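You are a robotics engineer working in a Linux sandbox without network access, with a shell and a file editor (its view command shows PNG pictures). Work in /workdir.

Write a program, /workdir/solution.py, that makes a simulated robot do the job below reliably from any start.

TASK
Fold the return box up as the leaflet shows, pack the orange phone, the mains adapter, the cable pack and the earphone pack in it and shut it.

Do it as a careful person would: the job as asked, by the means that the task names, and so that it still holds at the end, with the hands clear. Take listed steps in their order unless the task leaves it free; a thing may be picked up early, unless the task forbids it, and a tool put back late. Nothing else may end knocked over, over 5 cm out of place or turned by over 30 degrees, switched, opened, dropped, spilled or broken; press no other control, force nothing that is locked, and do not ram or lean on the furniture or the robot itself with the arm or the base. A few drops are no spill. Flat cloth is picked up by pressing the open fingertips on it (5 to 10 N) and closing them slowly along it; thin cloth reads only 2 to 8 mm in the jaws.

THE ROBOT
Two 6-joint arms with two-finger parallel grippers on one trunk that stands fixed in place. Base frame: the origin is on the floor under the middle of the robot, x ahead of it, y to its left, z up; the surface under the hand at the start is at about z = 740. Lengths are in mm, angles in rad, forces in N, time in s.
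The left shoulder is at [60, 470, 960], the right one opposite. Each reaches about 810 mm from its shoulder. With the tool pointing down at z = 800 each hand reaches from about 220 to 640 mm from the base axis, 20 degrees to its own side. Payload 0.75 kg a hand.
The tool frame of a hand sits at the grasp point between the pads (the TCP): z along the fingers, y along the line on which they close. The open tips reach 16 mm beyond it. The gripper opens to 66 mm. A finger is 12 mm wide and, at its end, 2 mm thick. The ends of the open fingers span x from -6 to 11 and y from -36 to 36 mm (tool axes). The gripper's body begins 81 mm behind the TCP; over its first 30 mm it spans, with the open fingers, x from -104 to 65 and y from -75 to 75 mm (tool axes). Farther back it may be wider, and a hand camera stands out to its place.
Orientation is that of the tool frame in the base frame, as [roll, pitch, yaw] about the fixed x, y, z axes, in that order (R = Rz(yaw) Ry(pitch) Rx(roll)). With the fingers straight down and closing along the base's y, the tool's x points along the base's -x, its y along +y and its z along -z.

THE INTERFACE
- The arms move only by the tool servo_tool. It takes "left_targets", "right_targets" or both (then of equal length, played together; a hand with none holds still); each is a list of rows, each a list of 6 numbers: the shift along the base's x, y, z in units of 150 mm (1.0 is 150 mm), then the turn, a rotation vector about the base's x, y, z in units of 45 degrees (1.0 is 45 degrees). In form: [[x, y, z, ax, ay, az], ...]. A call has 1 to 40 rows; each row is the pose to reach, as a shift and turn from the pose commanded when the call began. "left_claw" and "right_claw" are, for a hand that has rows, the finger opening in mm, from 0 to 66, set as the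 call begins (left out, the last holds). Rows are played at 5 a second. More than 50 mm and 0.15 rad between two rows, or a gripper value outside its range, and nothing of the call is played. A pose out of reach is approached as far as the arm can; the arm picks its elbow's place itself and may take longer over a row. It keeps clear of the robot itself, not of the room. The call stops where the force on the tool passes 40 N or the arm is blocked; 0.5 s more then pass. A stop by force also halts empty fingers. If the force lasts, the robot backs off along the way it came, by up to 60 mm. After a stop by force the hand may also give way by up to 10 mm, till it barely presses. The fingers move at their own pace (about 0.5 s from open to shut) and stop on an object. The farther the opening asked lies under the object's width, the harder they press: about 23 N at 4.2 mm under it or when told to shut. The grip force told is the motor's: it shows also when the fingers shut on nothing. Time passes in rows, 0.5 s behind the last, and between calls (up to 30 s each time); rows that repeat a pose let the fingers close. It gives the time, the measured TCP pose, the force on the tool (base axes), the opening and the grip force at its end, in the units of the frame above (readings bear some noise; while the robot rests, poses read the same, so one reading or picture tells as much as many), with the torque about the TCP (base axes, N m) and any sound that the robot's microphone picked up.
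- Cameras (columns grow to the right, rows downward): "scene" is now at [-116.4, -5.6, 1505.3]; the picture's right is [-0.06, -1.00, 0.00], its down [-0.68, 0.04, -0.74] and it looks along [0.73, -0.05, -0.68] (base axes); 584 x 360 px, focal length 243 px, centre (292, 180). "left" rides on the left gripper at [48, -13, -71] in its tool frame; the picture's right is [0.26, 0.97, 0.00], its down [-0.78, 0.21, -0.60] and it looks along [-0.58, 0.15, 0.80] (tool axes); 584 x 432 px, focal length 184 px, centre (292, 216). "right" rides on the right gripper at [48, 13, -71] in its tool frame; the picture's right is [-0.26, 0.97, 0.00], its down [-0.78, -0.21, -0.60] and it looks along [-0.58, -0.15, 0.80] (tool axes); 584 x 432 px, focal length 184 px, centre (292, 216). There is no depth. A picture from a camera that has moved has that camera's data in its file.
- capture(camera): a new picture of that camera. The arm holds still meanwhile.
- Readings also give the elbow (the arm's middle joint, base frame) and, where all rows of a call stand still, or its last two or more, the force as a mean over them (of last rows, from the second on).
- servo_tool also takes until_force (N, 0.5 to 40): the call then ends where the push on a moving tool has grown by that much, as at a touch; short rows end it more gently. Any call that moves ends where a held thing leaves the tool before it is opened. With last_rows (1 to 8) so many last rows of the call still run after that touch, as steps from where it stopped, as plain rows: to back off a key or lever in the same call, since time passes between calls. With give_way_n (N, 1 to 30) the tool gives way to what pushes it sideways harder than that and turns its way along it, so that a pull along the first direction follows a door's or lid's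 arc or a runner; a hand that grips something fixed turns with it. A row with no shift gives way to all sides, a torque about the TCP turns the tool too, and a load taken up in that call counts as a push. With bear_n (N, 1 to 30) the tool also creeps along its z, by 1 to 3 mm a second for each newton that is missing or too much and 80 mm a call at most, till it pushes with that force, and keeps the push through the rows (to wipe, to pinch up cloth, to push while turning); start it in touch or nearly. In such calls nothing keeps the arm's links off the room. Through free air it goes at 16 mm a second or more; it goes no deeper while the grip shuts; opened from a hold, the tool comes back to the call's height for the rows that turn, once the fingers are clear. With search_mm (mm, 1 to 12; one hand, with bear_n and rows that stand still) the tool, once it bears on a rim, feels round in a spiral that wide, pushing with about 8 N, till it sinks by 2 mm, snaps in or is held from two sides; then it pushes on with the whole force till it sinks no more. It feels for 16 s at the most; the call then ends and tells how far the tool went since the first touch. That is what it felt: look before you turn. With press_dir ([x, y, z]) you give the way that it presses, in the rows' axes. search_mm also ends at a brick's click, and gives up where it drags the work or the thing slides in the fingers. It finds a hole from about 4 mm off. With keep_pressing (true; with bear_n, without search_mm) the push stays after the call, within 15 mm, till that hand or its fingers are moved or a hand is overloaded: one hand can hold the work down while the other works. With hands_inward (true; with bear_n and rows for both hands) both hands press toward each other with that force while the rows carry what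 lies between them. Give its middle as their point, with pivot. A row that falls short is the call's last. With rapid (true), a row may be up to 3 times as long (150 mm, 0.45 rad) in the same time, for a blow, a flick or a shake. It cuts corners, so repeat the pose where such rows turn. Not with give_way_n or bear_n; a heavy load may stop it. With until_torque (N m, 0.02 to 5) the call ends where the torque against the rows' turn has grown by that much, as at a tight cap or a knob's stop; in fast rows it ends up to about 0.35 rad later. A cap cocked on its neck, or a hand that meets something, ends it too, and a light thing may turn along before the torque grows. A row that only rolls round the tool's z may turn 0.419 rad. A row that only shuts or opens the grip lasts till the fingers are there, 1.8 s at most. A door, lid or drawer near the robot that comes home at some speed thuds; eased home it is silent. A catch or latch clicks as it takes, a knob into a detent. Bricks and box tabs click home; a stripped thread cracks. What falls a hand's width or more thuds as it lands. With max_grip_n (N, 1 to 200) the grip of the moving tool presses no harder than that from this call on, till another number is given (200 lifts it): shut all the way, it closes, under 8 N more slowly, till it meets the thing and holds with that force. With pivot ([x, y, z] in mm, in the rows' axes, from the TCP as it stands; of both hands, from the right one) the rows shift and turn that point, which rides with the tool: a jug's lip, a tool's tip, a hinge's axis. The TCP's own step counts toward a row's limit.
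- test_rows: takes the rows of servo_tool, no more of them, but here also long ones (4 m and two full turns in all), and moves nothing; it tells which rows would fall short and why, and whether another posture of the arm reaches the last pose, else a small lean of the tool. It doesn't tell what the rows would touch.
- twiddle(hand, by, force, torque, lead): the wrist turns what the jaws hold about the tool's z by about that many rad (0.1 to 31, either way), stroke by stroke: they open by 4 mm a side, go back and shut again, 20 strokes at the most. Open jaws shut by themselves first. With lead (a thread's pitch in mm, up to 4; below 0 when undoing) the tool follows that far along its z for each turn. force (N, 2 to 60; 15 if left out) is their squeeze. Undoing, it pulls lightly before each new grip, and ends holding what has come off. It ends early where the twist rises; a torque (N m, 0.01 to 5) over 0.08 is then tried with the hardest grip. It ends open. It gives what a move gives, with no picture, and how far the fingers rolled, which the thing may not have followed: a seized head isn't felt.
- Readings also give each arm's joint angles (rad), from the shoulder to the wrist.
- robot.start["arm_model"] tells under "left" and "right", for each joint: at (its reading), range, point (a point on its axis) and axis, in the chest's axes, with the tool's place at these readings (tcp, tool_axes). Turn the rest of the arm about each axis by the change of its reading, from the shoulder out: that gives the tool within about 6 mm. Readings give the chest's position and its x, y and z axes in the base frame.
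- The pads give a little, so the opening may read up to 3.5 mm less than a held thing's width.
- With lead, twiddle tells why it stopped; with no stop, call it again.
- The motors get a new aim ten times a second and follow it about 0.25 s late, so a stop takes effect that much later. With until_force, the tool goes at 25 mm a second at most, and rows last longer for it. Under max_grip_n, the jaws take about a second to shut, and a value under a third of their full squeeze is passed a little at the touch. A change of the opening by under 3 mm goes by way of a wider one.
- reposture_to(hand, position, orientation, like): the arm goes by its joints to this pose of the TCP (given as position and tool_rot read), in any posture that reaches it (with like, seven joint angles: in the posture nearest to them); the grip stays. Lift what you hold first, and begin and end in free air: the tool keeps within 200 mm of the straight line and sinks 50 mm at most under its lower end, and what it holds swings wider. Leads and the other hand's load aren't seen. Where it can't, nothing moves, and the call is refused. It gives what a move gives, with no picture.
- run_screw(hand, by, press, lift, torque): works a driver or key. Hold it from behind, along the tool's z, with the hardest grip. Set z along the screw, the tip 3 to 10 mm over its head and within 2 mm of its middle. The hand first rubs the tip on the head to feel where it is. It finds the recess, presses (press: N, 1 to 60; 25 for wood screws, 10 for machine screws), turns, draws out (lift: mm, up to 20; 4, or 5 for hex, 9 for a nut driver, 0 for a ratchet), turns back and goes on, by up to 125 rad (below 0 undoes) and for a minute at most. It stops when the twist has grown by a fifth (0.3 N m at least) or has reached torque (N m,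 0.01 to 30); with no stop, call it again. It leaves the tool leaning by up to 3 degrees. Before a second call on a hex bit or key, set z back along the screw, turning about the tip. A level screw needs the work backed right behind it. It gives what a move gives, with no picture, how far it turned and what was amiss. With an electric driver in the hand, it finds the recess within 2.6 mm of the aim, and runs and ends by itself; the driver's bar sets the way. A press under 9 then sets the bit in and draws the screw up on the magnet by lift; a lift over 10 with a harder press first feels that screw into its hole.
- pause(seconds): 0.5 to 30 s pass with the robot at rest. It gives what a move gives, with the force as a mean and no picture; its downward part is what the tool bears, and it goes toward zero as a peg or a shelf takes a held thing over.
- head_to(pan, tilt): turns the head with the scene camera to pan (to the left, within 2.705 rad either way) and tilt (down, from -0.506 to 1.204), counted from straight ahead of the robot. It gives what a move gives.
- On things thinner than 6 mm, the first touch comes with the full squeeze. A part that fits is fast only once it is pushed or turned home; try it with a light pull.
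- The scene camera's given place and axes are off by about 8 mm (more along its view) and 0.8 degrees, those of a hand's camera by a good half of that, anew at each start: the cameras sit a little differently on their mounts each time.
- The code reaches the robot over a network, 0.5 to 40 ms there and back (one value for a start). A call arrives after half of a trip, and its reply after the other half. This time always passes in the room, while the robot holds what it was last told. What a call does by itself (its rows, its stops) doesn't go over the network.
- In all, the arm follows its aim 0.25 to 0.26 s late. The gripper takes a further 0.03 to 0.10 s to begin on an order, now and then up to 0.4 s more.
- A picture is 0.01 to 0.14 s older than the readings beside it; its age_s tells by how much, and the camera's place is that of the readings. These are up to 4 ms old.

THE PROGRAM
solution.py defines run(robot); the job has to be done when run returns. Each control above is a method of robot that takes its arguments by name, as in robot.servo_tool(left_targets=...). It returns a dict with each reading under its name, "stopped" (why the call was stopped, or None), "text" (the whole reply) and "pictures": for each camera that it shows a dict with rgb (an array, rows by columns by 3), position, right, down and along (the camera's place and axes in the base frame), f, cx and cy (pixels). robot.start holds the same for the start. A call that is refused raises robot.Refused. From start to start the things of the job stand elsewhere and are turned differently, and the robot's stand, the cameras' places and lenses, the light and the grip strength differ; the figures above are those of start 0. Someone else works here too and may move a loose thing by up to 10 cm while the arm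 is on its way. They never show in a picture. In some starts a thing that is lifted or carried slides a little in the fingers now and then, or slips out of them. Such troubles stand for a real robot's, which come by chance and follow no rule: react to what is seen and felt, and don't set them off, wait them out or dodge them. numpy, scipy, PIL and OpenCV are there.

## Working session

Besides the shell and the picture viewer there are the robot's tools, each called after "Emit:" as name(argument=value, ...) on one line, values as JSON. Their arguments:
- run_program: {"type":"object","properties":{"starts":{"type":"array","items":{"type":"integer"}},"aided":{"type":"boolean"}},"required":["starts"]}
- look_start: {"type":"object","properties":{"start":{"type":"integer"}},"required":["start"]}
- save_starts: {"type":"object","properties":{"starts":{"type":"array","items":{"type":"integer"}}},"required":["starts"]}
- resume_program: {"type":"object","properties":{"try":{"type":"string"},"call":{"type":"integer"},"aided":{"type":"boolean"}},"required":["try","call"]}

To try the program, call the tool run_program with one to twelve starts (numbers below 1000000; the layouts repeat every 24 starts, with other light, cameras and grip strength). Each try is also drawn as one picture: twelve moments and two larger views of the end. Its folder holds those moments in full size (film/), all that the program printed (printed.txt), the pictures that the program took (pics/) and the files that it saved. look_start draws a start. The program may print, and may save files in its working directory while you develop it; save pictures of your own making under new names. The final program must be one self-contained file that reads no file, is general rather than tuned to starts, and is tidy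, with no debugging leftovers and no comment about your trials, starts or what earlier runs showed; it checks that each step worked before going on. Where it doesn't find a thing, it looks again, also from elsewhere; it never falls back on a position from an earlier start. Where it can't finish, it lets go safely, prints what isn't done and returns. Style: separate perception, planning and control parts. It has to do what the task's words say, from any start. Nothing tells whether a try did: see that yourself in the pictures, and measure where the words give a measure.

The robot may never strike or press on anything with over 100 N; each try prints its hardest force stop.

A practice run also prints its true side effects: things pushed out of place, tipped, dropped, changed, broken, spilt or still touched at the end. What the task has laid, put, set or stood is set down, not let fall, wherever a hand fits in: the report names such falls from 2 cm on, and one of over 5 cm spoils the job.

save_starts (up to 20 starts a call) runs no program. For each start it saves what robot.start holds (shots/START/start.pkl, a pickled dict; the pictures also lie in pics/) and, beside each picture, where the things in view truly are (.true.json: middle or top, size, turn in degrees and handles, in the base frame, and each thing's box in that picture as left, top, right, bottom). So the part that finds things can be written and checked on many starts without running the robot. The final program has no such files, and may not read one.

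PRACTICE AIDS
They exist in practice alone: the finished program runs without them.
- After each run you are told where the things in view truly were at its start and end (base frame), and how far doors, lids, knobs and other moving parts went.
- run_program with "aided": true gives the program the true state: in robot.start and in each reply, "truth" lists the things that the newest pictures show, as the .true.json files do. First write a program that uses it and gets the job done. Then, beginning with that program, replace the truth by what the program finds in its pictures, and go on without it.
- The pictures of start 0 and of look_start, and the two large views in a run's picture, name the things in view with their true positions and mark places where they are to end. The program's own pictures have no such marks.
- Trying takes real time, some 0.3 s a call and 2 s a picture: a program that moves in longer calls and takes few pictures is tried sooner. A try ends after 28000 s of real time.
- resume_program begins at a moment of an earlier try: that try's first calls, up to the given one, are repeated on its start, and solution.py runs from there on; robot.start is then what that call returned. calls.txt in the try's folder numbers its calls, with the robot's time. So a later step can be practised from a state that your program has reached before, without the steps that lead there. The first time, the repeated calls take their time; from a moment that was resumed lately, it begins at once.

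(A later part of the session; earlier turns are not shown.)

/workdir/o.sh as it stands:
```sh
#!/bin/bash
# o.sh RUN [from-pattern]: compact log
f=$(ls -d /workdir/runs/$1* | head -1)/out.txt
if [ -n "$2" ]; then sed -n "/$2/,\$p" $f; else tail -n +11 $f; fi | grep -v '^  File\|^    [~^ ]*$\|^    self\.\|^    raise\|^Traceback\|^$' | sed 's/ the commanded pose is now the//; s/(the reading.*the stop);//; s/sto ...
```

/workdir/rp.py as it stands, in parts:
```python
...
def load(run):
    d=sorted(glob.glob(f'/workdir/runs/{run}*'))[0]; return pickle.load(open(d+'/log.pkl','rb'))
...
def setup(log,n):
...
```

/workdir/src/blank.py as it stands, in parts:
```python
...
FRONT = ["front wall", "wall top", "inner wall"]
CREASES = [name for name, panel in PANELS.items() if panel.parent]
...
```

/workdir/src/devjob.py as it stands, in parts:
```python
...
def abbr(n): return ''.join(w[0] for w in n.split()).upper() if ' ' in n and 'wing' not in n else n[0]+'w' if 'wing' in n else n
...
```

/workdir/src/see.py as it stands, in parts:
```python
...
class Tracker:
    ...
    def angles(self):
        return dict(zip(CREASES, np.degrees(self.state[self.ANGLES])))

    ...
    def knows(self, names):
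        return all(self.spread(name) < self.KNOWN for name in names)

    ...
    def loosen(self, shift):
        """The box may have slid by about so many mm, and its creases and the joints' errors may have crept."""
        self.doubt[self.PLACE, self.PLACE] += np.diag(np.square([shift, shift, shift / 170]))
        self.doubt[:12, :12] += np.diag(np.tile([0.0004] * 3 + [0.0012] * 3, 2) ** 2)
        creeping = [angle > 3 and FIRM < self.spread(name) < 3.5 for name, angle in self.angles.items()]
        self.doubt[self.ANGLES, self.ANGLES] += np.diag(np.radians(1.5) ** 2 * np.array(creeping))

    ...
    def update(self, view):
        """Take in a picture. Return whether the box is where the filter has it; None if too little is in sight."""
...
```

```bash
cd /workdir && cat src/see.py src/eyes.py
```

```text
import cv2
from types import SimpleNamespace
from blank import *

CARD_TINT = 0.5
FIRM = 0.05             # a crease that is known to within so many degrees is locked and does not creep
PLATFORM_X = 220.0      # the robot's own platform hides what lies nearer


def camera_frame(picture):
    axes = Rotation.from_matrix(np.c_[picture["right"], picture["down"], picture["along"]]).as_matrix()
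    return frame(axes, picture["position"])


def ramp(values, zero, one):
    return np.clip((values - zero) / (one - zero), 0, 1)


def sample(image, pixels):
    """Interpolated values of an image at pixels of any shape."""
    flat = pixels.reshape(-1, 2).astype(np.float32)
    grid = np.resize(flat, (len(flat) // 1024 + 1, 1024, 2)) if len(flat) else np.zeros((1, 1, 2), np.float32)
    values = cv2.remap(image, grid, None, cv2.INTER_LINEAR, borderMode=cv2.BORDER_REPLICATE)
    return values.reshape(-1, *image.shape[2:])[:len(flat)].reshape(pixels.shape[:-1] + image.shape[2:])


class View:
    """One picture, with maps of its light, its tint against the table's, the card in it and what hides things."""

    def __init__(self, camera, picture):
        self.camera, self.focal = camera, picture["f"]
        self.middle = np.array([picture["cx"], picture["cy"]]) - 0.5
        self.given = self.pose = camera_frame(picture)
        self.rgb = cv2.GaussianBlur(picture["rgb"].astype(np.float32), (0, 0), 0.7) + 6
        self.light = np.log(self.rgb.mean(2))
        self.tint = np.log(self.rgb[..., :2] / self.rgb[..., 2:])

    def on_table(self):
        """Tint and light at the lit places in the table's plane."""
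        pixels, depth = self.project(block(np.arange(280, 680, 8), np.arange(-420, 420, 8), TABLE_Z))
        pixels = pixels[self.shows(pixels, depth)]
        light = sample(self.light, pixels)
        return sample(self.tint, pixels)[light > np.log(75)], light[light > np.log(75)]

    def grey(self):
        """The tint of the table, the least warm of the things that fill much of its plane."""
        tint, _ = self.on_table()
        return np.median(tint[tint[:, 0] < np.percentile(tint[:, 0], 10) + 0.2], axis=0)

    def classify(self, grey, shapes, things):
        self.tint = self.tint - grey.astype(np.float32)
        tint, light = self.on_table()
        self.table_light = np.median(np.r_[light[np.abs(tint).max(1) < 0.06], np.log(130)])
        red, green = self.tint[..., 0], self.tint[..., 1]
        self.warmth = np.clip(red, 0, CARD_TINT) / CARD_TINT
        self.card = ramp(red, 0.15, 0.35) * ramp(red, 1.25, 1.05) * ramp(np.abs(green - 0.6 * red), 0.26, 0.16)
        robot = np.zeros(red.shape, np.uint8)
        for shape in shapes:
            self.fill(robot, shape)
        self.robot = cv2.dilate(robot, np.ones((7, 7), np.uint8)) > 0
        dark = (self.light < np.log(62)) & (red < 0.3) | (self.light < np.log(26))
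        self.dark = cv2.morphologyEx(dark.astype(np.float32), cv2.MORPH_OPEN, np.ones((4, 4), np.uint8))
        self.card, self.warmth = self.card * (1 - self.dark), self.warmth * (1 - self.dark)
        hiding = self.dark.astype(np.uint8) & cv2.dilate(robot, np.ones((25, 25), np.uint8))
        for thing in things:
            self.fill(hiding, thing)
        self.blind = np.maximum(cv2.dilate(hiding, np.ones((3, 3), np.uint8)), self.robot).astype(np.float32)
        self.blind[[0, 1, -2, -1]] = self.blind[:, [0, 1, -2, -1]] = 1

    def project(self, points):
        local = (points - self.pose[:3, 3]) @ self.pose[:3, :3]
        return self.focal * local[..., :2] / np.maximum(local[..., 2:], 1.0) + self.middle, local[..., 2]

    def rays(self, pixels):
        """Directions in the base frame, one unit deep."""
        return np.c_[(pixels - self.middle) / self.focal, np.ones(len(pixels))] @ self.pose[:3, :3].T

    def on_plane(self, pixels, height):
        rays = self.rays(pixels)
        return self.pose[:3, 3] + rays * (height - self.pose[2, 3]) / np.minimum(rays[:, 2:], -1e-6)

    def shows(self, pixels, depth):
        return (depth > 20) & (pixels > 3).all(-1) & (pixels < np.array(self.light.shape[::-1]) - 4).all(-1)

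    def fill(self, mask, points):
        """Mark the outline of a convex body."""
        pixels, depth = self.project(points)
        if (depth > 6).sum() > 2:
            hull = cv2.convexHull(np.clip(pixels[depth > 6] * 8, -30000, 30000).round().astype(np.int32))
            cv2.fillConvexPoly(mask, hull, 1, shift=3)


class Outline:
    """Points along all edges of the blank's panels, and how a camera sees them."""

    def __init__(self, step=6.0):
        self.table_edge = 295.0
        self.sides = np.tile([0.0, 0.0, 1.0], (len(PANELS), 8, 1))
        rows = []
        for index, panel in enumerate(PANELS.values()):
            for k, (a, b) in enumerate(zip(panel.outline, np.roll(panel.outline, -1, 0))):
                along, count = unit(b - a), int(np.linalg.norm(b - a) / step)
                outward = np.array([along[1], -along[0]])
                self.sides[index, k] = [*outward, outward @ a]
                rows += [(*(a + (b - a) * (i + 0.5) / count), 0, *outward, 0, index) for i in range(count)]
        rows = np.array(rows)
        at_tabs = (rows[:, 1] < -176) & (np.abs(rows[:, 0]) > TABS[0]) & (np.abs(rows[:, 0]) < TABS[1])
        rows = rows[~at_tabs]
        self.points, self.outward, self.panel = rows[:, :3], rows[:, 3:6], rows[:, 6].astype(int)
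        beyond = np.broadcast_to((self.points + 0.3 * self.outward)[:, :2], (len(PANELS), len(rows), 2))
        self.crease = (self.outside(beyond) < 0).any(0)

    def outside(self, flat):
        """How far points (a set for each panel) lie outside of that panel."""
        return (flat @ self.sides[:, :, :2].transpose(0, 2, 1) - self.sides[:, None, :, 2]).max(2)

    def depths(self, frames, eye, rays, margin):
        """The depth at which each ray meets each panel; infinite where it misses."""
        origins = ((eye - frames[:, :3, 3])[:, None] @ frames[:, :3, :3])
        ways = rays @ frames[:, :3, :3]
        depth = -origins[..., 2] / np.where(np.abs(ways[..., 2]) < 1e-9, 1e-9, ways[..., 2])
        inside = self.outside(origins[..., :2] + ways[..., :2] * depth[..., None]) < margin
        return np.where(inside & (depth > 0), depth, np.inf)

    def seen(self, view, place, angles, names):
        """The named panels' edges that the view shows, against card, the room (free) or the table (plain)."""
        frames = np.array([place @ f for f in folded(angles).values()])
        chosen = np.isin(self.panel, [i for i, name in enumerate(PANELS) if name in names])
        panel, crease, eye = self.panel[chosen], self.crease[chosen], view.pose[:3, 3]
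        axes = frames[panel, :3, :3]
        points = np.einsum("nij,nj->ni", axes, self.points[chosen]) + frames[panel, :3, 3]
        outward = np.einsum("nij,nj->ni", axes, self.outward[chosen])
        facing = axes[:, :, 2] * np.sign(np.sum(axes[:, :, 2] * (eye - points), 1))[:, None]
        across = np.cross(np.cross(facing, outward), points - eye)
        across *= (np.sign(np.sum(across * outward, 1)) / (np.linalg.norm(across, axis=1) + 1e-9))[:, None]
        normal = (across @ view.pose[:3, :3])[:, :2]
        normal /= np.linalg.norm(normal, axis=1)[:, None] + 1e-9
        pixels, depth = view.project(points)
        scale = view.focal / np.maximum(depth, 20)
        hidden = (self.depths(frames, eye, view.rays(pixels), 1.0) < depth - 5).any(0)
        behind = self.depths(frames, eye, view.rays(pixels + normal * np.maximum(2.5, 5 * scale)[:, None]), 0.0)
        free = np.isinf(behind.min(0))
        ground = frames[behind.argmin(0), :3, 2]
        ground *= np.sign(np.sum(ground * (eye - points), 1))[:, None]
        rim = np.where(crease[:, None], across, facing * np.sign(np.sum(facing * across, 1))[:, None])
        points = points + HALF_CARD * np.where(free[:, None], rim, facing)
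        pixels, depth = view.project(points)
        keep = view.shows(pixels, depth) & ~hidden & (free | (np.sum(ground * facing, 1) < 0.9))
        keep &= np.maximum(sample(view.blind, pixels), sample(view.blind, pixels + 2.5 * normal)) < 0.5
        keep &= (points[:, 0] > PLATFORM_X + 6) & (sample(view.dark, pixels - 4 * normal) < 0.5)
        error = np.hypot(np.where(free, 0.4, 0.8), scale * np.where(free, np.where(crease, 0.9, 0.4), 1.4))
        slope = across * (scale / (np.sum(normal * (across @ view.pose[:3, :3])[:, :2], 1) + 1e-9))[:, None]
        x, y, _ = view.on_plane(pixels, TABLE_Z).T
        plain = free & (x > self.table_edge + 12) & (x < 560) & (np.abs(y) < 440)
        parts = dict(points=points, pixels=pixels, normal=normal, slope=slope, free=free, plain=plain, error=error, panel=panel)
        return SimpleNamespace(**{key: value[keep] for key, value in parts.items()})


def edge_strength(view, edges, shifts):
    """For each edge point and each shift along its normal: how much it looks like its kind of edge, 0 to 1."""
    def read(image, offset):
        return sample(image, edges.pixels[:, None] + (shifts + offset)[..., None] * edges.normal[:, None])

    inner, outer = read(view.card, -2.0), read(view.card, 2.5)
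    against_room = (read(view.warmth, -1.0) - read(view.warmth, 1.0)) * (inner > 0.5) * (outer < 0.5)
    against_card = np.tanh(5 * np.abs(read(view.light, -1.0) - read(view.light, 1.0))) * (inner > 0.5) * (outer > 0.5)
    clear = np.maximum(read(view.blind, -2.0), read(view.blind, 2.5)) < 0.5
    return np.maximum(against_room * edges.free[:, None], against_card * ~edges.plain[:, None]) * clear


def match_edges(view, edges, reach):
    """How far each edge truly lies along its normal, and whether it was found within reach."""
    step = 0.5 if reach.max() < 10 else 1.0
    shifts = np.arange(-reach.max() - step, reach.max() + 1.5 * step, step)
    strength = edge_strength(view, edges, shifts[None])
    peaks = (strength[:, 1:-1] >= strength[:, :-2]) & (strength[:, 1:-1] >= strength[:, 2:])
    weights = np.maximum(1 - 0.6 * (shifts[1:-1] / reach[:, None]) ** 2, 0) * (np.abs(shifts[1:-1]) <= reach[:, None])
    best = (strength[:, 1:-1] * peaks * weights).argmax(1)
    rows = np.arange(len(best))
    before, top, after = (strength[rows, best + k] for k in range(3))
    between = np.clip(0.5 * (before - after) / np.minimum(before - 2 * top + after, -1e-6), -0.5, 0.5)
    return shifts[best + 1] + step * between, (top * peaks[rows, best] * (weights[rows, best] > 0)) > 0.2


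def finger_outline(sign):
    """Points on the rim of an open finger's end as its camera sees it, in tool axes, and the rim's direction."""
    rims = (((9.05, 34.4, 16), (15.6, 46.1, -14), 10), ((8, 33, 16), (0.2, 33, 16), 6),
            ((-0.85, 33, 16), (-10.45, 35.35, -14), 10))
    points = [a + np.subtract(b, a) * t for a, b, count in rims for t in np.linspace(0.1, 0.8, count)]
    ways = [unit(np.subtract(b, a)) for a, b, count in rims for _ in range(count)]
    return np.array(points) * [1, sign, 1], np.array(ways) * [1, sign, 1]


def match_finger(view, tool, sign):
    """Rim points of one finger, their normals in the picture, and how far along those the rim truly lies."""
    points, ways = finger_outline(sign)
    points, ways = apply(tool, points), ways @ tool[:3, :3].T
    pixels = view.project(points)[0]
    normal = (view.project(points + ways)[0] - pixels)[:, ::-1] * [1, -1]
    inward = view.project(apply(tool, [3, 35 * sign, 6]))[0] - pixels
    normal *= (-np.sign(np.sum(normal * inward, 1)) / np.linalg.norm(normal, axis=1))[:, None]
    moves = block(np.arange(-20, 21), np.arange(-20, 21), 0)[:, None, :2]
    contrast = sample(view.light, pixels + moves + 2 * normal) - sample(view.light, pixels + moves - 2 * normal)
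    move = moves[np.tanh(3 * contrast).sum(1).argmax(), 0]
    shifts = np.arange(-3, 3.01, 0.25)
    line = (pixels + move)[:, None] + shifts[:, None] * normal[:, None]
    rise = np.exp(sample(view.light, line + 0.7 * normal[:, None])) - np.exp(sample(view.light, line - 0.7 * normal[:, None]))
    weights = np.maximum(rise - 0.6 * rise.max(1)[:, None], 0) + 1e-9
    clear = rise.max(1) > 15
    return points[clear], normal[clear], (normal @ move + weights @ shifts / weights.sum(1))[clear]


class Tracker:
    """Kalman filter over the arms' joint errors, the cameras' mounts, the box's place and its crease angles."""

    JOINTS = {"left": slice(0, 6), "right": slice(6, 12)}
    MOUNT = {"left": slice(12, 18), "right": slice(18, 24), "scene": slice(24, 30)}
    SHAKE, PLACE, ANGLES = slice(30, 36), slice(36, 39), slice(39, 39 + len(CREASES))
    KNOWN = 6.0

    def __init__(self, start, arms):
        self.arms, self.outline, self.greys, self.mirror = arms, Outline(), {}, 1.0
        self.mounts = {h: inverse(read_pose(start, h)) @ camera_frame(start["pictures"][h]) for h in HANDS}
        self.finger_fits, self.last_known = {hand: 0 for hand in HANDS}, {name: 0.0 for name in CREASES}
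        hand = [2.7, 2.7, 4.3, 0.006, 0.006, 0.006]
        self.shake = np.array([0.7] * 3 + [0.003] * 3)
        self.state = np.zeros(self.ANGLES.stop)
        self.doubt = np.diag(np.r_[[0.012, 0.015, 0.02, 0.03, 0.03, 0.03] * 2, hand, hand, 1.8 * np.array(hand),
                                   self.shake, 10, 10, 0.05, [0.004] * len(CREASES)] ** 2)

    @property
    def place(self):
        return self.place_at(self.state[self.PLACE])

    @property
    def angles(self):
        return dict(zip(CREASES, np.degrees(self.state[self.ANGLES])))

    def place_at(self, spot):
        """The blank's frame at x, y and a heading of its lid; mirrored so that x is the near side."""
        axes = rot(UP * (spot[2] - np.pi / 2)) @ np.diag([self.mirror, 1, 1])
        return frame(axes, [*spot[:2], TABLE_Z + HALF_CARD])

    def spread(self, name):
        index = self.ANGLES.start + CREASES.index(name)
        return np.degrees(np.sqrt(self.doubt[index, index]))

    def knows(self, names):
        return all(self.spread(name) < self.KNOWN for name in names)

    def reset(self, part, values, spreads):
        self.state[part] = values
        self.doubt[part, :] = self.doubt[:, part] = 0
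        self.doubt[part, part] = np.diag(np.square(spreads))

    def expect(self, name, angle, spread):
        """A crease was worked and should now stand at about this angle."""
        index = self.ANGLES.start + CREASES.index(name)
        if self.knows([name]):
            self.last_known[name] = self.angles[name]
        self.reset(slice(index, index + 1), np.radians(angle), np.radians([spread]))

    def mistrust(self):
        """The work was broken off: the creases that were not seen since may still be as they were."""
        for name, angle in self.angles.items():
            if not self.knows([name]):
                former = self.last_known[name]
                self.expect(name, (angle + former) / 2, max(abs(angle - former) / 4 + 8, self.spread(name)))

    def loosen(self, shift):
        """The box may have slid by about so many mm, and its creases and the joints' errors may have crept."""
< truncated lines 272-278 >
...ft / 170])

    def aim(self, view):
        """Give the view its true pose; return how that pose changes with the state."""
        change, mount, shake = np.zeros((6, len(self.state))), self.state[self.MOUNT[view.camera]], self.state[self.SHAKE]
        pose = view.given
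        if view.camera in HANDS:
            chain, links = self.arms[view.camera].chain, []
            tool = chain.forward(view.joints + self.state[self.JOINTS[view.camera]], links)[0]
            pose = tool @ self.mounts[view.camera]
            change[:, self.JOINTS[view.camera]] = np.vstack([np.cross(links[1], pose[:3, 3] - links[0]).T, links[1].T])
        change[:, self.MOUNT[view.camera]] = np.kron(np.eye(2), pose[:3, :3])
        change[:, self.SHAKE] = np.eye(6)
        view.pose = displaced(pose @ frame(rot(mount[3:]), mount[:3]), shake)
        return change

    def view(self, camera, picture, things=()):
        """Prepare a picture; things are bodies that may hide the box."""
        view = View(camera, picture)
        self.reset(self.SHAKE, 0.0, self.shake * (1 if camera not in HANDS or self.arms[camera].free else 2.5))
        if camera in HANDS:
            arm = self.arms[camera]
            view.joints = arm.chain.solve(view.given @ inverse(self.mounts[camera]), arm.q)[0]
        self.aim(view)
        if camera not in self.greys:
            self.greys[camera] = view.grey()
        shapes = [shape for h in HANDS if h != camera for shape in self.arms[h].shapes()]
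        if camera in HANDS:
            if self.finger_fits[camera] < 4 and self.arms[camera].opening > 65:
                self.fit_fingers(view)
            shapes += [apply(self.tool(view), part) for part in hand_parts(self.arms[camera].opening)[:2]]
        view.classify(self.greys[camera], shapes, things)
        return view

    def tool(self, view):
        """The pose of the tool that carries this view's camera."""
        mount = self.state[self.MOUNT[view.camera]]
        return view.pose @ inverse(self.mounts[view.camera] @ frame(rot(mount[3:]), mount[:3]))

    def fit_fingers(self, view):
        """The open fingertips show how the camera sits on its mount."""
        points, normal, shifts = (np.concatenate(part) for part in zip(*[match_finger(view, self.tool(view), s) for s in (-1, 1)]))
        if len(points) < 48:
            return
        local = apply(inverse(view.pose), points)
        slope = np.c_[normal, -np.sum(normal * local[:, :2], 1) / local[:, 2]] * view.focal / local[:, 2:]
        rows = np.zeros((len(points), len(self.state)))
        rows[:, self.MOUNT[view.camera]] = -np.c_[slope, np.cross(local, slope)]
        gain = self.doubt @ rows.T @ np.linalg.inv(rows @ self.doubt @ rows.T + 1.2 ** 2 * np.eye(len(rows)))
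        if np.std(rows @ gain @ shifts - shifts) < 0.45:
            self.state += gain @ shifts
            if self.finger_fits[view.camera]:
                self.doubt -= gain @ rows @ self.doubt
            self.finger_fits[view.camera] += 1
            self.aim(view)

    def slopes(self, view, edges, change):
        """How far each edge moves along its normal with each part of the state."""
        slope, place = edges.slope, self.place
        rows = -np.c_[slope, np.cross(edges.points - view.pose[:3, 3], slope)] @ change
        rows[:, self.PLACE] = np.c_[slope[:, :2], np.cross(edges.points - place[:3, 3], slope)[:, 2]]
        frames, names = folded(self.angles), np.array(list(PANELS))[edges.panel]
        for index, name in enumerate(CREASES):
            pose, moves = place @ frames[name], np.isin(names, carried_by(name))
            lever = edges.points[moves] - apply(pose, PANELS[name].hinge)
            axis = self.mirror * pose[:3, :3] @ PANELS[name].axis
            rows[moves, self.ANGLES.start + index] = np.cross(lever, slope[moves]) @ axis
        return rows

    def refine(self, view, names):
        """Fit the named panels' edges; return the number of free edge points in sight and the share that fit."""
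        prior, firmness = self.state.copy(), np.linalg.inv(self.doubt)
        doubt, count, share = self.doubt, 0, 0.0
        for shrink in (1.0, 0.6, 0.35, 0.2, 0.1, 0.0):
            change = self.aim(view)
            edges = self.outline.seen(view, self.place, self.angles, names)
            if len(edges.free) < 12:
                break
            rows = self.slopes(view, edges, change)
            unsure = np.minimum(2.5 * np.sqrt(np.sum(rows @ self.doubt * rows, 1)), 30.0) * shrink
            shifts, found = match_edges(view, edges, np.minimum(unsure + 1.5 + 2 * edges.error, 32.0))
            found &= edges.free | (unsure < 5)
            step = np.zeros(len(prior))
            for width in (1.0, 0.5, 0.3, 0.3):
                miss = (rows @ step - shifts) / (2 * edges.error + width * unsure)
                weights = found / (2.2 * edges.error + 0.2 * unsure) ** 2 / (1 + miss ** 2) ** 2
                doubt = np.linalg.inv(rows.T @ (rows * weights[:, None]) + firmness)
                step = doubt @ (rows.T @ (weights * shifts) - firmness @ (self.state - prior))
            self.state += step
            fits = found & (np.abs(rows @ step - shifts) < 0.5 + 2 * edges.error)
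            count = (edges.plain | fits & edges.free).sum()
            share = (fits & edges.free).sum() / max(count, 1)
        self.aim(view)
        return SimpleNamespace(doubt=(doubt + doubt.T) / 2, count=count, share=share)

    def support(self, view, angles, names):
        """How well the picture bears out the named panels at these angles."""
        edges = self.outline.seen(view, self.place, angles, names)
        if not len(edges.free):
            return 0.0
        shifts = np.outer(0.4 + edges.error, [-1.4, -0.7, 0, 0.7, 1.4])
        strength = (ramp(edge_strength(view, edges, shifts), 0.1, 0.5) * [0.6, 0.9, 1, 0.9, 0.6]).max(1)
        bare = 1 - sample(view.card, edges.pixels - edges.normal * (1.5 + edges.error)[:, None])
        return float(np.sum(np.where(edges.free, strength - 0.4, 0.7 * strength - 0.3) - 0.6 * bare))

    def search(self, view, name):
        """Try all angles that a crease may have, and take the best one if it stands out."""
        angle, spread = self.angles[name], self.spread(name)
        names = [n for n in carried_by(name) if n == name or self.spread(n) < self.KNOWN]
        step = np.degrees(2.0 / max(PANELS[n].length for n in names))
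        tries = np.arange(max(-35.0 if "ear" in name.split() else -1.0, angle - 3 * spread), min(170.0, angle + 3 * spread), step)
        scores = np.array([self.support(view, {**self.angles, name: a}, names) for a in tries])
        scores -= 0.8 * ((tries - angle) / spread) ** 2
        best = scores.argmax()
        rivals = np.r_[scores[np.abs(tries - tries[best]) > 11], -1.0]
        self.note = (name, tries[best], scores[best], rivals.max())  # dev
        if scores[best] > 2.5 and scores[best] > rivals.max() + 2.5:
            self.expect(name, tries[best], 4.0)

    def search_lid(self, view):
        """Try the back wall's and the lid's angles together; a shut lid shows few edges, but an open one many."""
        names = ["back wall", "lid"]
        tries = [(wall, slope - wall) for wall in range(35, 90, 6) for slope in np.arange(wall, wall + 94.0, 1.5)]
        best = max(tries, key=lambda pair: self.support(view, {**self.angles, **dict(zip(names, pair))}, names))
        for name, angle in zip(names, best):
            self.expect(name, angle, 4.0)

    def known_panels(self):
        loose = [n for name in CREASES if self.spread(name) > self.KNOWN for n in carried_by(name)]
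        return [name for name in PANELS if name not in loose]

    def update(self, view):
        """Take in a picture. Return whether the box is where the filter has it; None if too little is in sight."""
        before = self.state.copy(), self.doubt.copy()
        if len(self.known_panels()) < len(PANELS):
            self.refine(view, self.known_panels())
            if view.camera == "scene" and min(self.spread("back wall"), self.spread("lid")) > 2 * self.KNOWN:
                self.search_lid(view)
            for name in CREASES:
                if self.spread(name) > self.KNOWN and PANELS[name].parent in self.known_panels():
                    self.search(view, name)
            self.state[:self.ANGLES.start] = before[0][:self.ANGLES.start]
        fit = self.refine(view, self.known_panels())
        self.fit = fit  # dev
        if fit.count < 15 or fit.share < 0.6:
            self.state, self.doubt = before
            self.aim(view)
            return None if fit.count < 15 else False
        self.doubt = fit.doubt
        return True

    def best_spot(self, view, spot, span, turn, step):
        """The place near spot where the box's outline best parts card from the rest, and its score."""
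        edges = self.outline.seen(view, self.place_at(spot), self.angles, self.known_panels())
        every = np.flatnonzero(edges.free)[::2]
        out = edges.slope[every] / np.linalg.norm(edges.slope[every], axis=1)[:, None]
        probes = np.r_[edges.points[every] - step * out, edges.points[every] + step * out] - [*spot[:2], 0]
        signs = np.repeat([1.0, -1.0], len(every)) / max(len(every), 1)
        shifts = block(np.arange(-span, span + 1, step), np.arange(-span, span + 1, step), 0) + [*spot[:2], 0]
        card = (view.card - 0.5) * (1 - view.blind)
        best = (-1.0, spot)
        for angle in np.arange(-turn, turn + 1e-3, step / 170):
            scores = sample(card, view.project(shifts[:, None] + probes @ rot(UP * angle).T)[0]) @ signs
            if scores.max() > best[0]:
                best = (scores.max(), np.r_[shifts[scores.argmax(), :2], spot[2] + angle])
        return best

    def find(self, view, spots, span, turn):
        """Search a scene picture for the box around the given spots; tell whether it was found."""
        rough = [self.best_spot(view, spot, span, turn, 14.0)[1] for spot in spots]
        _, spot = max((self.best_spot(view, spot, 20, 0.12, 5.0) for spot in rough), key=lambda found: found[0])
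        before = self.state.copy(), self.doubt.copy()
        self.reset(self.PLACE, spot, [8.0, 8.0, 0.05])
        if self.update(view):
            return True
        self.state, self.doubt = before
        return False

    def find_blank(self, view):
        spots = [np.array([400.0, -60 * side, side * np.pi / 2]) for side in (-1, 1)]
        if not self.find(view, spots, 168, 0.9):
            return False
        self.mirror = -np.sign(np.sin(self.state[self.PLACE][2]))
        return True
from things import *


class Eyes:
    """Takes the pictures, and keeps track of the box, the items and the table."""

    HEAD_POSES = ((0.0, 0.85), (0.25, 0.9), (-0.25, 0.9), (0.0, 0.7))

    def __init__(self, robot, arms):
        self.robot, self.arms = robot, arms
        self.box = Tracker(robot.start, arms)
        self.items, self.table, self.scene, self.head = {}, None, None, None

    def take(self, camera):
        picture = self.robot.capture(camera=camera)["pictures"][camera]
        return self.box.view(camera, picture, [item_corners(name, pose, 2.0) for name, pose in self.items.items()])

    def follow_box(self, view, shift):
        """Fit the box to a view. True if it fits, False if not, None if too little of it is in sight."""
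        for slid in (shift, 12.0):
            self.box.loosen(slid)
            seen = self.box.update(view)
            if seen is not False:
                break
        for hand in HANDS:
            self.arms[hand].recalibrate(self.box.state[self.box.JOINTS[hand]])
        return seen

    def look(self, camera, shift=3.0):
        return self.follow_box(self.take(camera), shift)

    def scenes(self):
        """Views of the whole table, each from another pose of the head."""
        for pan, tilt in self.HEAD_POSES:
            if self.head != (pan, tilt):
                self.robot.head_to(pan=pan, tilt=tilt)
                self.head = pan, tilt
            self.scene = self.take("scene")
            yield self.scene

    def find_blank(self):
        return any(self.box.find_blank(view) for view in self.scenes())

    def find_box(self, shift):
        """Find the box again after it was worked on or moved."""
        spots = [self.box.state[self.box.PLACE].copy()]
        return any(self.follow_box(view, shift) or self.box.find(view, spots, 140, 1.0) for view in self.scenes())

    def read_table(self):
        beside = box_footprint([self.box.place], self.box.angles, 40.0)
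        self.table = Table(self.scene, beside | self.table.bare if self.table else beside, self.table)
        self.box.outline.table_edge = self.table.edge

    def floors(self, view):
        """The heights at which an item may lie, each with its part of the ground grid and of the picture."""
        base = box_corners(self.box.place, {}, "base")
        panels, inside = np.zeros((2, *view.light.shape), np.uint8)
        for name in PANELS:
            view.fill(panels, box_corners(self.box.place, self.box.angles, name))
        view.fill(inside, np.vstack([base, base + 30 * UP]))
        return (TABLE_Z, self.table.top & ~footprint(base), panels == 0), (TABLE_Z + 2 * HALF_CARD, footprint(base), inside > 0)

    def search(self, view, name, within=True):
        others = [footprint(item_corners(other, pose)) for other, pose in self.items.items() if other != name]
        for floor, cells, pixels in self.floors(view):
            cells = cells & within & ~np.any(others, 0)
            pose = find_item(view, name, cells, pixels, floor) if cells.any() else None
            if pose is not None:
                self.items[name] = pose
                return True
        return False

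    def find_items(self, names):
        """Find the items in the last scene view, or else in new ones; return those that stay unseen."""
        for name in names:
            self.items.pop(name, None)
        missing = [name for name in names if not self.search(self.scene, name)]
        for view in self.scenes() if missing else ():
            self.follow_box(view, 1.0)
            missing = [name for name in missing if not self.search(view, name)]
            if not missing:
                break
        return missing

    def see_item(self, hand, name):
        """Refine an item's pose with a hand's camera, searching farther out if it has been moved."""
        view = self.take(hand)
        self.follow_box(view, 0.5)
        distance = np.linalg.norm(GROUND - self.items[name][:2, 3], axis=2)
        return self.search(view, name, distance < 35) or self.search(view, name, distance < 150)

    def see_held(self, hand, name, pose):
        """How far a level item that should be at pose has slid along itself in the hand."""
        self.items[name] = pose
        view = self.take(hand)
        self.follow_box(view, 1.5)
        return slid_by(view, name, pose)
```

```bash
cd /workdir && ./o.sh 078_start120 "lock the front" | head -32; python tr.py 078_start120 404 450 left FW WT IW NS FS NFE FFE | awk 'NR%2==1'
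```

```text
- lock the front wall @278
  292l 27/1.00 e-4,-2,-0.1 lift_edge
  310l 28/0.96 e-3,-2,-0.0 WT29:26~3 IW3:6~3 lift_edge
  331l 95/0.99 e-4,-3,-0.2 FW48:49 fold_front
  384s 239/0.98 e-3,-3,-0.4 FW53?:56 WT53:33~5 IW63?:45~25 FFE86?:96 
- lock the front wall @384
  397l 54/1.00 e-5,-1,-0.4 fold_front
  !! lock the front wall: the inner wall does not come in
  443s 277/0.99 e-5,-1,-0.3 WT47:42~4 IW64?:65~3 FFE86?:101 
- lock the front wall @443
  455l 82/0.95 e-5,-2,-0.3 fold_front
  !! lock the front wall: the inner wall does not come in
  505s 280/0.98 e-4,-2,-0.3 WT44:40~4 
- lock the front wall @505
  518l 83/0.90 e-4,-2,-0.4 IW64:69~3 fold_front
  !! lock the front wall: the inner wall does not come in
  !566 heard thud 
  568s 241/0.99 e-3,-4,-0.4 FW86?:54 WT39:34~5 IW106?:57~25 NS89?:84 NFE89?:87~3 FS89?:89 
              self.folder.fold_front, 4)
    return _step(s,task,done,w,*a,**k)
job.Unfinished: could not lock the front wall
END [438 -6 179.6] FW86? WT39 IW106? flap1 NS89? NFE89? NBE89 FS89? FFE86? FBE91?
END ora[  37. -383.    6.] mai[-195. -284.   10.] cab[ 91. 372.   8.] ear[-194.  343.    8.]
404 lock_front -1,-87,56 -1,-134,33 w52 F 11,-8,2 52/52/62/86/84/86/86 b431,-11
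406 lock_front 2,-77,52 1,-124,30 w52 F 11,-8,4 53/53/62/86/85/86/86 b431,-11
408 lock_front -0,-74,53 -1,-120,31 w52 F 11,-8,4 55/53/62/86/87/86/86 b431,-11
410 lock_front -2,-72,53 -2,-119,31 w52 F 10,-8,5 55/53/62/86/88/86/86 b431,-11
412 lock_front -4,-55,53 -3,-101,30 w52 F 9,-9,4 63/53/61/86/96/86/86 b431,-11
414 lock_front -4,-45,48 -3,-92,25 w52 F 7,-8,8 74/54/61/90/108/90/86 b431,-11
416 lock_front -4,-42,44 -4,-81,35 w41 F 8,-13,9 78/50/67/87/88/92/86 b431,-11
418 lock_front -4,-41,43 -4,-79,35 w39 F 6,-13,13 81/39/79/86/88/92/86 b431,-11
420 lock_front -4,-41,43 -4,-79,36 w39 F 2,-7,11 82/38/79/86/89/92/86 b431,-11
422 lock_front -4,-41,42 -4,-78,37 w37 F 2,-2,10 83/29/90/86/89/92/86 b431,-11
424 lock_front -3,-41,42 -4,-79,38 w38 F 4,-2,9 83/29/90/86/89/92/86 b431,-11
426 lock_front -4,-40,40 -4,-76,41 w36 F 15,-15,18 87/22/97/86/89/92/86 b431,-11
428 lock_front -4,-38,36 -4,-74,37 w36 F 9,-5,28 91/27/94/86/97/92/86 b431,-11
430 lock_front -3,-38,35 -4,-73,36 w34 F -1,4,29 91/27/97/86/96/92/86 b432,-11
432 lock_front -3,-41,36 -4,-73,36 w32 F -6,10,16 91/27/98/86/95/92/86 b432,-12
434 lock_front -4,-43,36 -4,-73,36 w31 F -8,14,14 91/26/100/86/95/92/86 b432,-12
436  -8,-38,57 -9,-78,58 w40 F 15,-17,-0 53/47/64/85/85/85/86 b432,-12
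438  -3,-35,87 -3,-75,89 w40 F 3,-4,-5 52/47/64/85/84/85/86 b434,-11
440  -1,-36,99 -1,-76,101 w40 F 2,-1,-5 52/47/64/85/84/85/86 b433,-12
442  116,-406,229 118,-472,229 w66 F 1,1,-7 52/47/64/85/84/85/86 b433,-12
445 fold_front 115,-405,231 118,-471,231 w66 F -0,0,-4 52/47/64/85/84/85/86 b433,-12
447 fold_front 115,-405,231 118,-471,231 w66 F -2,1,-3 52/47/64/85/84/85/86 b433,-12
449 fold_front 116,-405,232 119,-471,232 w66 F -2,0,-2 52/47/64/85/84/85/86 b433,-12
```

```bash
cd /workdir && cat rp.py; python rp.py 078_start97 441 465 506; 
```

```text
"""replay looks: rp.py RUN n [n ...]  -> v/a.png"""
import sys,pickle,glob; sys.path.insert(0,'/workdir/src')
from devjob import *
import eyes as E, ctl
from eyes import *
np.set_printoptions(precision=2,suppress=True,linewidth=200)
def load(run):
    d=sorted(glob.glob(f'/workdir/runs/{run}*'))[0]; return pickle.load(open(d+'/log.pkl','rb'))
class R: 
    def __init__(s,start): s.start=start
def setup(log,n):
    st,calls,looks=log; lk=[l for l in looks if l['n']==n][0]; sn=lk['snap']
    if 'pictures' not in st or 'left' not in st['pictures']: st=pickle.load(open('/workdir/shots/0/start.pkl','rb'))
    arms=ctl.Arms(R(st)); e=Eyes(R(st),arms); b=e.box
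    b.state,b.doubt,b.mirror,b.greys,b.finger_fits=sn['state'].copy(),sn['doubt'].copy(),sn['mirror'],dict(sn['greys']),dict(sn['fits']); e.items=dict(sn['items'])
    if 'mounts' in sn: b.mounts=sn['mounts']; b.outline.table_edge=sn['edge']
    for h,(q,o,w,f) in sn['arms'].items(): a=arms[h]; a.q,a.offsets,a.opening,a.free=q,o,w,f
    p=dict(lk['pic']); p['rgb']=cv2.imdecode(p['rgb'],1)
    v=b.view(lk['camera'],p,[item_corners(k,P,2.) for k,P in e.items.items()]); v.raw=p['rgb']
    return e,v,lk
def overlay(b,v,k=2,names=None):
    im=cv2.resize(np.clip(v.raw*1.3,0,255).astype(np.uint8),None,fx=k,fy=k,interpolation=cv2.INTER_CUBIC)
    bl=cv2.resize(v.blind,None,fx=k,fy=k,interpolation=0)>0; im[bl]=im[bl]*0.7+np.array([0,0,50])
    ed=b.outline.seen(v,b.place,b.angles,names or b.known_panels())
    if len(ed.free):
        sh,found=match_edges(v,ed,1.5+2*ed.error)
        for p,f,ok in zip(ed.pixels,ed.free,found):
            cv2.circle(im,tuple(((p+.5)*k).round().astype(int).tolist()),2 if f else 1,((0,255,0) if ok else (255,0,0)) if f else ((0,255,255) if ok else (255,0,255)),-1)
    return im
def sheet(ims,name='/workdir/v/a.png',cols=2):
    h=max(i.shape[0] for i in ims); w=max(i.shape[1] for i in ims); cols=min(cols,len(ims))
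    out=np.zeros((h*((len(ims)+cols-1)//cols),w*cols,3),np.uint8)
    for k,i in enumerate(ims): out[k//cols*h:k//cols*h+i.shape[0],k%cols*w:k%cols*w+i.shape[1]]=i
    cv2.imwrite(name,out[...,::-1])
if __name__=='__main__':
    log=load(sys.argv[1]); ims=[]
    for n in map(int,sys.argv[2:]):
        e,v,lk=setup(log,n); b=e.box; b.note=None
        b.loosen(lk.get('shift',3.)); r=b.update(v); print(n,r,b.fit.count,round(b.fit.share,2),b.note,lk['true'])
        print('   ',{abbr(k):(round(a),round(b.spread(k))) for k,a in b.angles.items() if a>2 or b.spread(k)>3})
        if not r: b.refine(v,b.known_panels())
        ims.append(overlay(b,v,2 if len(sys.argv)<5 else 1.4))
    sheet(ims)
441 True 109 0.95 ('far wing', np.float64(-1.0), np.float64(1.325473575885878), np.float64(-1.0)) [406 124 179.8] FW90? WT80? IW99 NS89 NFE90? NBE88 nw101 FS89 FFE90? FBE90 fw16
    {'FW': (90, 0), 'WT': (84, 0), 'IW': (96, 0), 'NS': (89, 0), 'NFE': (90, 0), 'NBE': (94, 3), 'nw': (101, 3), 'FS': (89, 0), 'FFE': (90, 0), 'FBE': (95, 3), 'fw': (10, 20)}
465 True 110 0.88 ('far wing', np.float64(-1.0), np.float64(2.973048484144277), np.float64(0.24279968299515697)) [411 123 180.0] FW90? WT80? IW99 NS89 NFE90? NBE88 nw101 FS89 FFE90? FBE90 fw16
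    {'FW': (90, 0), 'WT': (84, 0), 'IW': (96, 0), 'NS': (89, 0), 'NFE': (90, 0), 'NBE': (93, 2), 'nw': (99, 3), 'FS': (89, 0), 'FFE': (90, 0), 'FBE': (94, 3), 'fw': (-1, 3)}
506 True 81 0.95 ('far wing', np.float64(51.4636053372802), np.float64(-3.562542789844739), np.float64(-1.0)) [415 121 179.8] FW90? WT80? IW99 NS89 NFE90? NBE88 nw101 FS89 FFE90? FBE90 fw47
    {'FW': (90, 0), 'WT': (84, 0), 'IW': (96, 0), 'NS': (89, 0), 'NFE': (90, 0), 'NBE': (93, 2), 'nw': (99, 3), 'FS': (89, 0), 'FFE': (90, 0), 'FBE': (93, 3), 'fw': (5, 20)}
```

View /workdir/v/a.png

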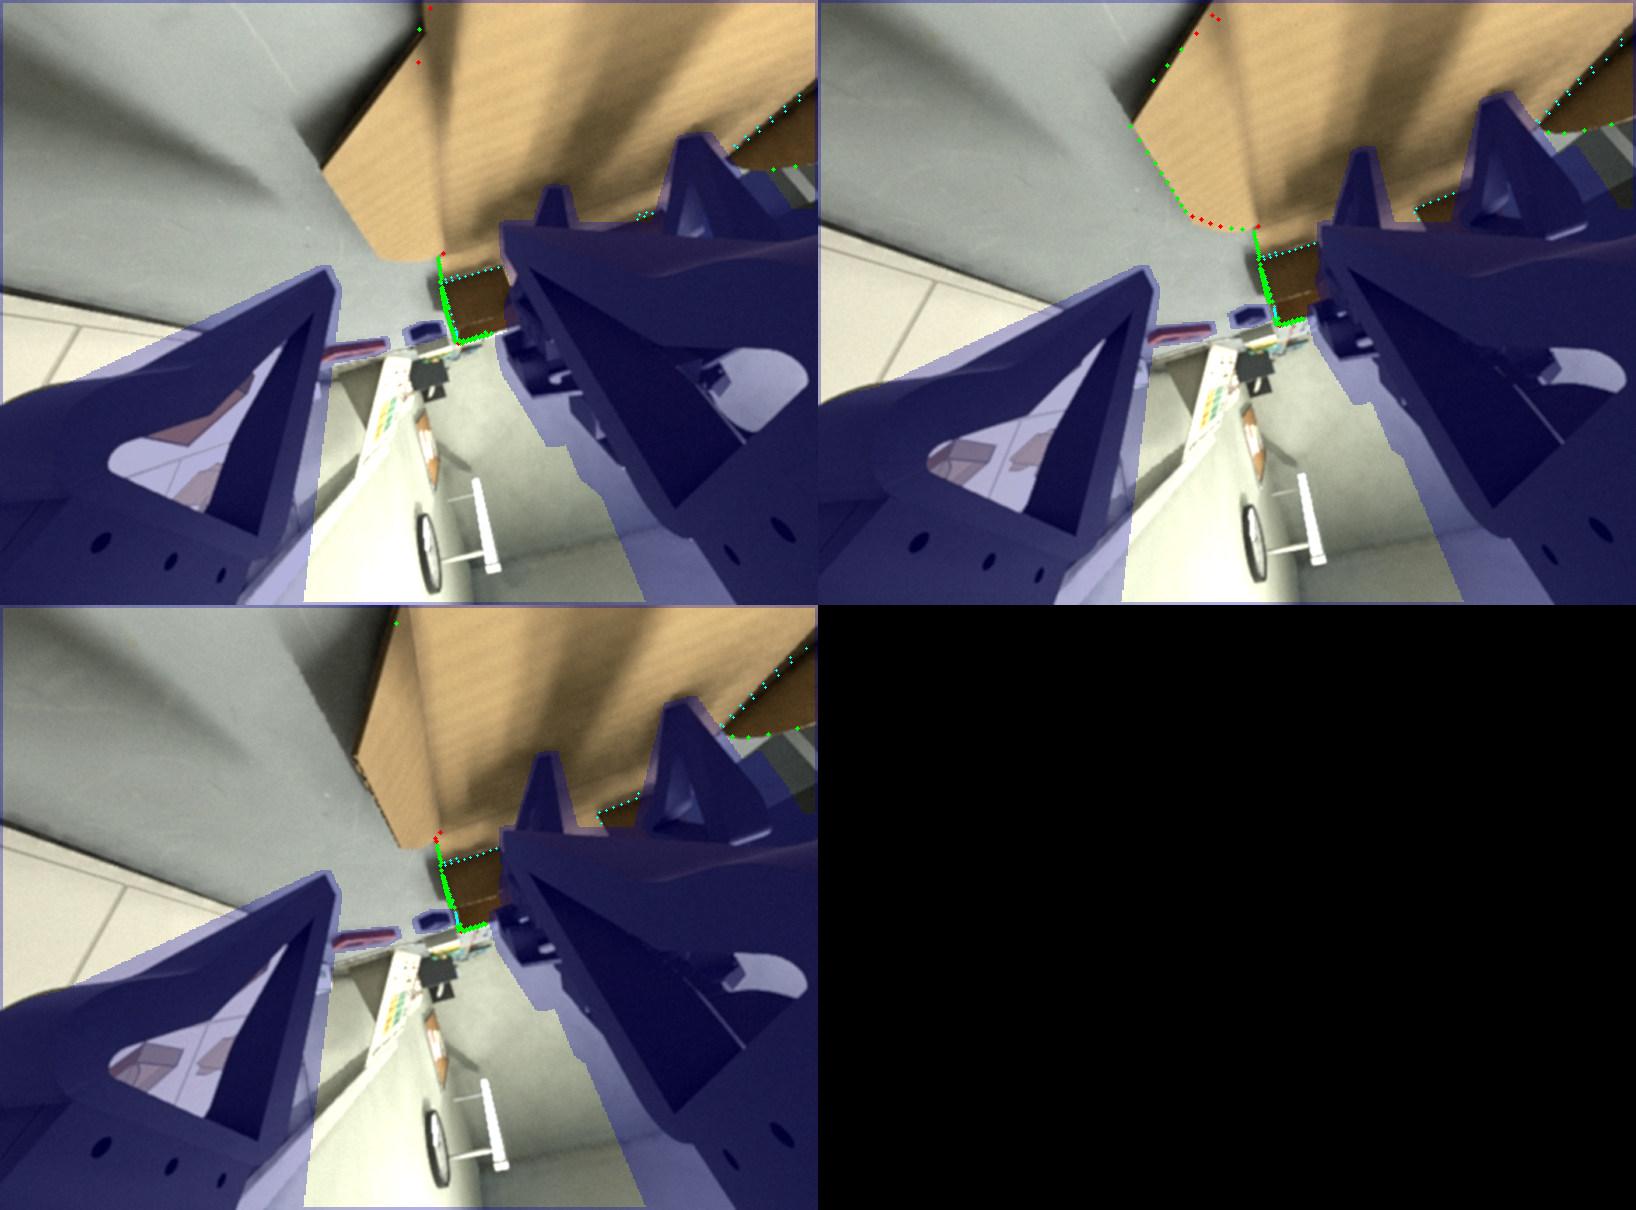

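```bash
cd /workdir && sed -n 268,282p src/see.py; cat ed.py; cat > ts.py <<'E'
"""ts.py RUNS: replay all looks that had unknown creases; tell how the search did"""
from rp import *
import time,collections
res=[]; t0=time.time(); cnt=0
for d in sorted(sum([glob.glob(f'/workdir/runs/{r}*') for r in sys.argv[1].split(',')],[])):
    run=d.split('/')[-1]; log=load(run)
    for lk in log[2]:
        if 'shift' not in lk: continue
        sn=lk['snap']; sp=np.degrees(np.sqrt(np.diag(sn['doubt'])[39:])); unk=[c for c,s in zip(CREASES,sp) if s>6]
        if not unk or (lk['camera']=='scene')!=(len(sys.argv)>2 and sys.argv[2]=='s'): continue
        e,v,lk=setup(log,lk['n']); b=e.box; b.__dict__.setdefault('last_known',b.angles)
        for slid in (lk['shift'],12.):
            b.loosen(slid); r=b.update(v)
            if r is not False: break
        cnt+=1
        for c in unk: res.append((run,lk['n'],lk['where'].split('>')[-1],c,lk['true'].angles[c],b.angles[c],b.knows([c]),r))
print('looks',cnt,'s each',(time.time()-t0)/cnt)
by=collections.defaultdict(list)
for x in res: by[x[2],x[3]].append(x)
for k,xs in sorted(by.items()):
    er=np.array([x[5]-x[4] for x in xs if x[6]]); bad=[f"{x[0][:3]}_{x[0].split('start')[1]}@{x[1]}:{x[4]:.0f}>{x[5]:.0f}" for x in xs if x[6] and abs(x[5]-x[4])>(7 if k[1] not in FRONT[1:] else 25)]
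    miss=[f"{x[0][:3]}_{x[0].split('start')[1]}@{x[1]}:{x[4]:.0f}" for x in xs if not x[6]]
    if len(xs)>2 and (bad or miss): print(k[0][:10],abbr(k[1]),len(xs),'unk',len(miss),*miss[:3],'| bad',len(bad),*bad[:4])
E
python ts.py 074,075,078
```

```text
                self.expect(name, (angle + former) / 2, max(abs(angle - former) / 4 + 8, self.spread(name)))

    def loosen(self, shift):
        """The box may have slid by about so many mm, and its creases and the joints' errors may have crept."""
        self.doubt[self.PLACE, self.PLACE] += np.diag(np.square([shift, shift, shift / 170]))
        self.doubt[:12, :12] += np.diag(np.tile([0.0004] * 3 + [0.0012] * 3, 2) ** 2)
        creeping = [angle > 3 and FIRM < self.spread(name) < 3.5 for name, angle in self.angles.items()]
        self.doubt[self.ANGLES, self.ANGLES] += np.diag(np.radians(1.5) ** 2 * np.array(creeping))

    def moved_to(self, place, shift):
        self.reset(self.PLACE, [*place[:2, 3], np.arctan2(place[1, 1], place[0, 1])], [shift, shift, shift / 170])

    def aim(self, view):
        """Give the view its true pose; return how that pose changes with the state."""
        change, mount, shake = np.zeros((6, len(self.state))), self.state[self.MOUNT[view.camera]], self.state[self.SHAKE]
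def sub(f,a,b,n=1):
    f='/workdir/src/'+f; s=open(f).read(); assert s.count(a)>=1,(f,a); assert n!=1 or s.count(a)==1,(f,a,s.count(a)); open(f,'w').write(s.replace(a,b))
def between(f,a,b,new):
    f='/workdir/src/'+f; s=open(f).read(); i=s.index(a); j=s.index(b,i+1) if b else len(s); open(f,'w').write(s[:i]+new+s[j:])
looks 178 s each 0.16448398118608454
fold_edge FBE 12 unk 1 078_105@185:-11 | bad 0
fold_edge FFE 12 unk 9 074_14@125:-10 074_9@175:-10 075_9@176:-11 | bad 0
fold_edge NBE 12 unk 1 074_14@85:-33 | bad 0
fold_edge NFE 14 unk 13 074_0@98:-28 074_14@85:-33 074_14@125:-33 | bad 0
fold_front FW 12 unk 1 075_0@403:74 | bad 0
fold_front IW 7 unk 6 074_0@368:72 075_0@403:3 078_105@441:64 | bad 0
lift_edge FS 17 unk 2 078_120@132:15 078_120@136:15 | bad 0
lift_edge fw 19 unk 15 078_112@465:16 078_112@469:16 078_112@491:16 | bad 1 078_97@465:16>-1
lift_edge NFE 4 unk 4 074_14@103:-33 074_14@118:-33 075_14@123:-12 | bad 0
lift_edge nw 7 unk 1 078_115@428:2 | bad 0
swing_ear FFE 11 unk 1 075_9@271:86 | bad 0
swing_ear NBE 12 unk 1 074_14@176:4 | bad 1 075_9@209:90>98
swing_ear NFE 12 unk 1 074_14@145:-33 | bad 0
tuck_flap lid 4 unk 0 | bad 2 078_115@809:68>60 078_115@896:60>91
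```

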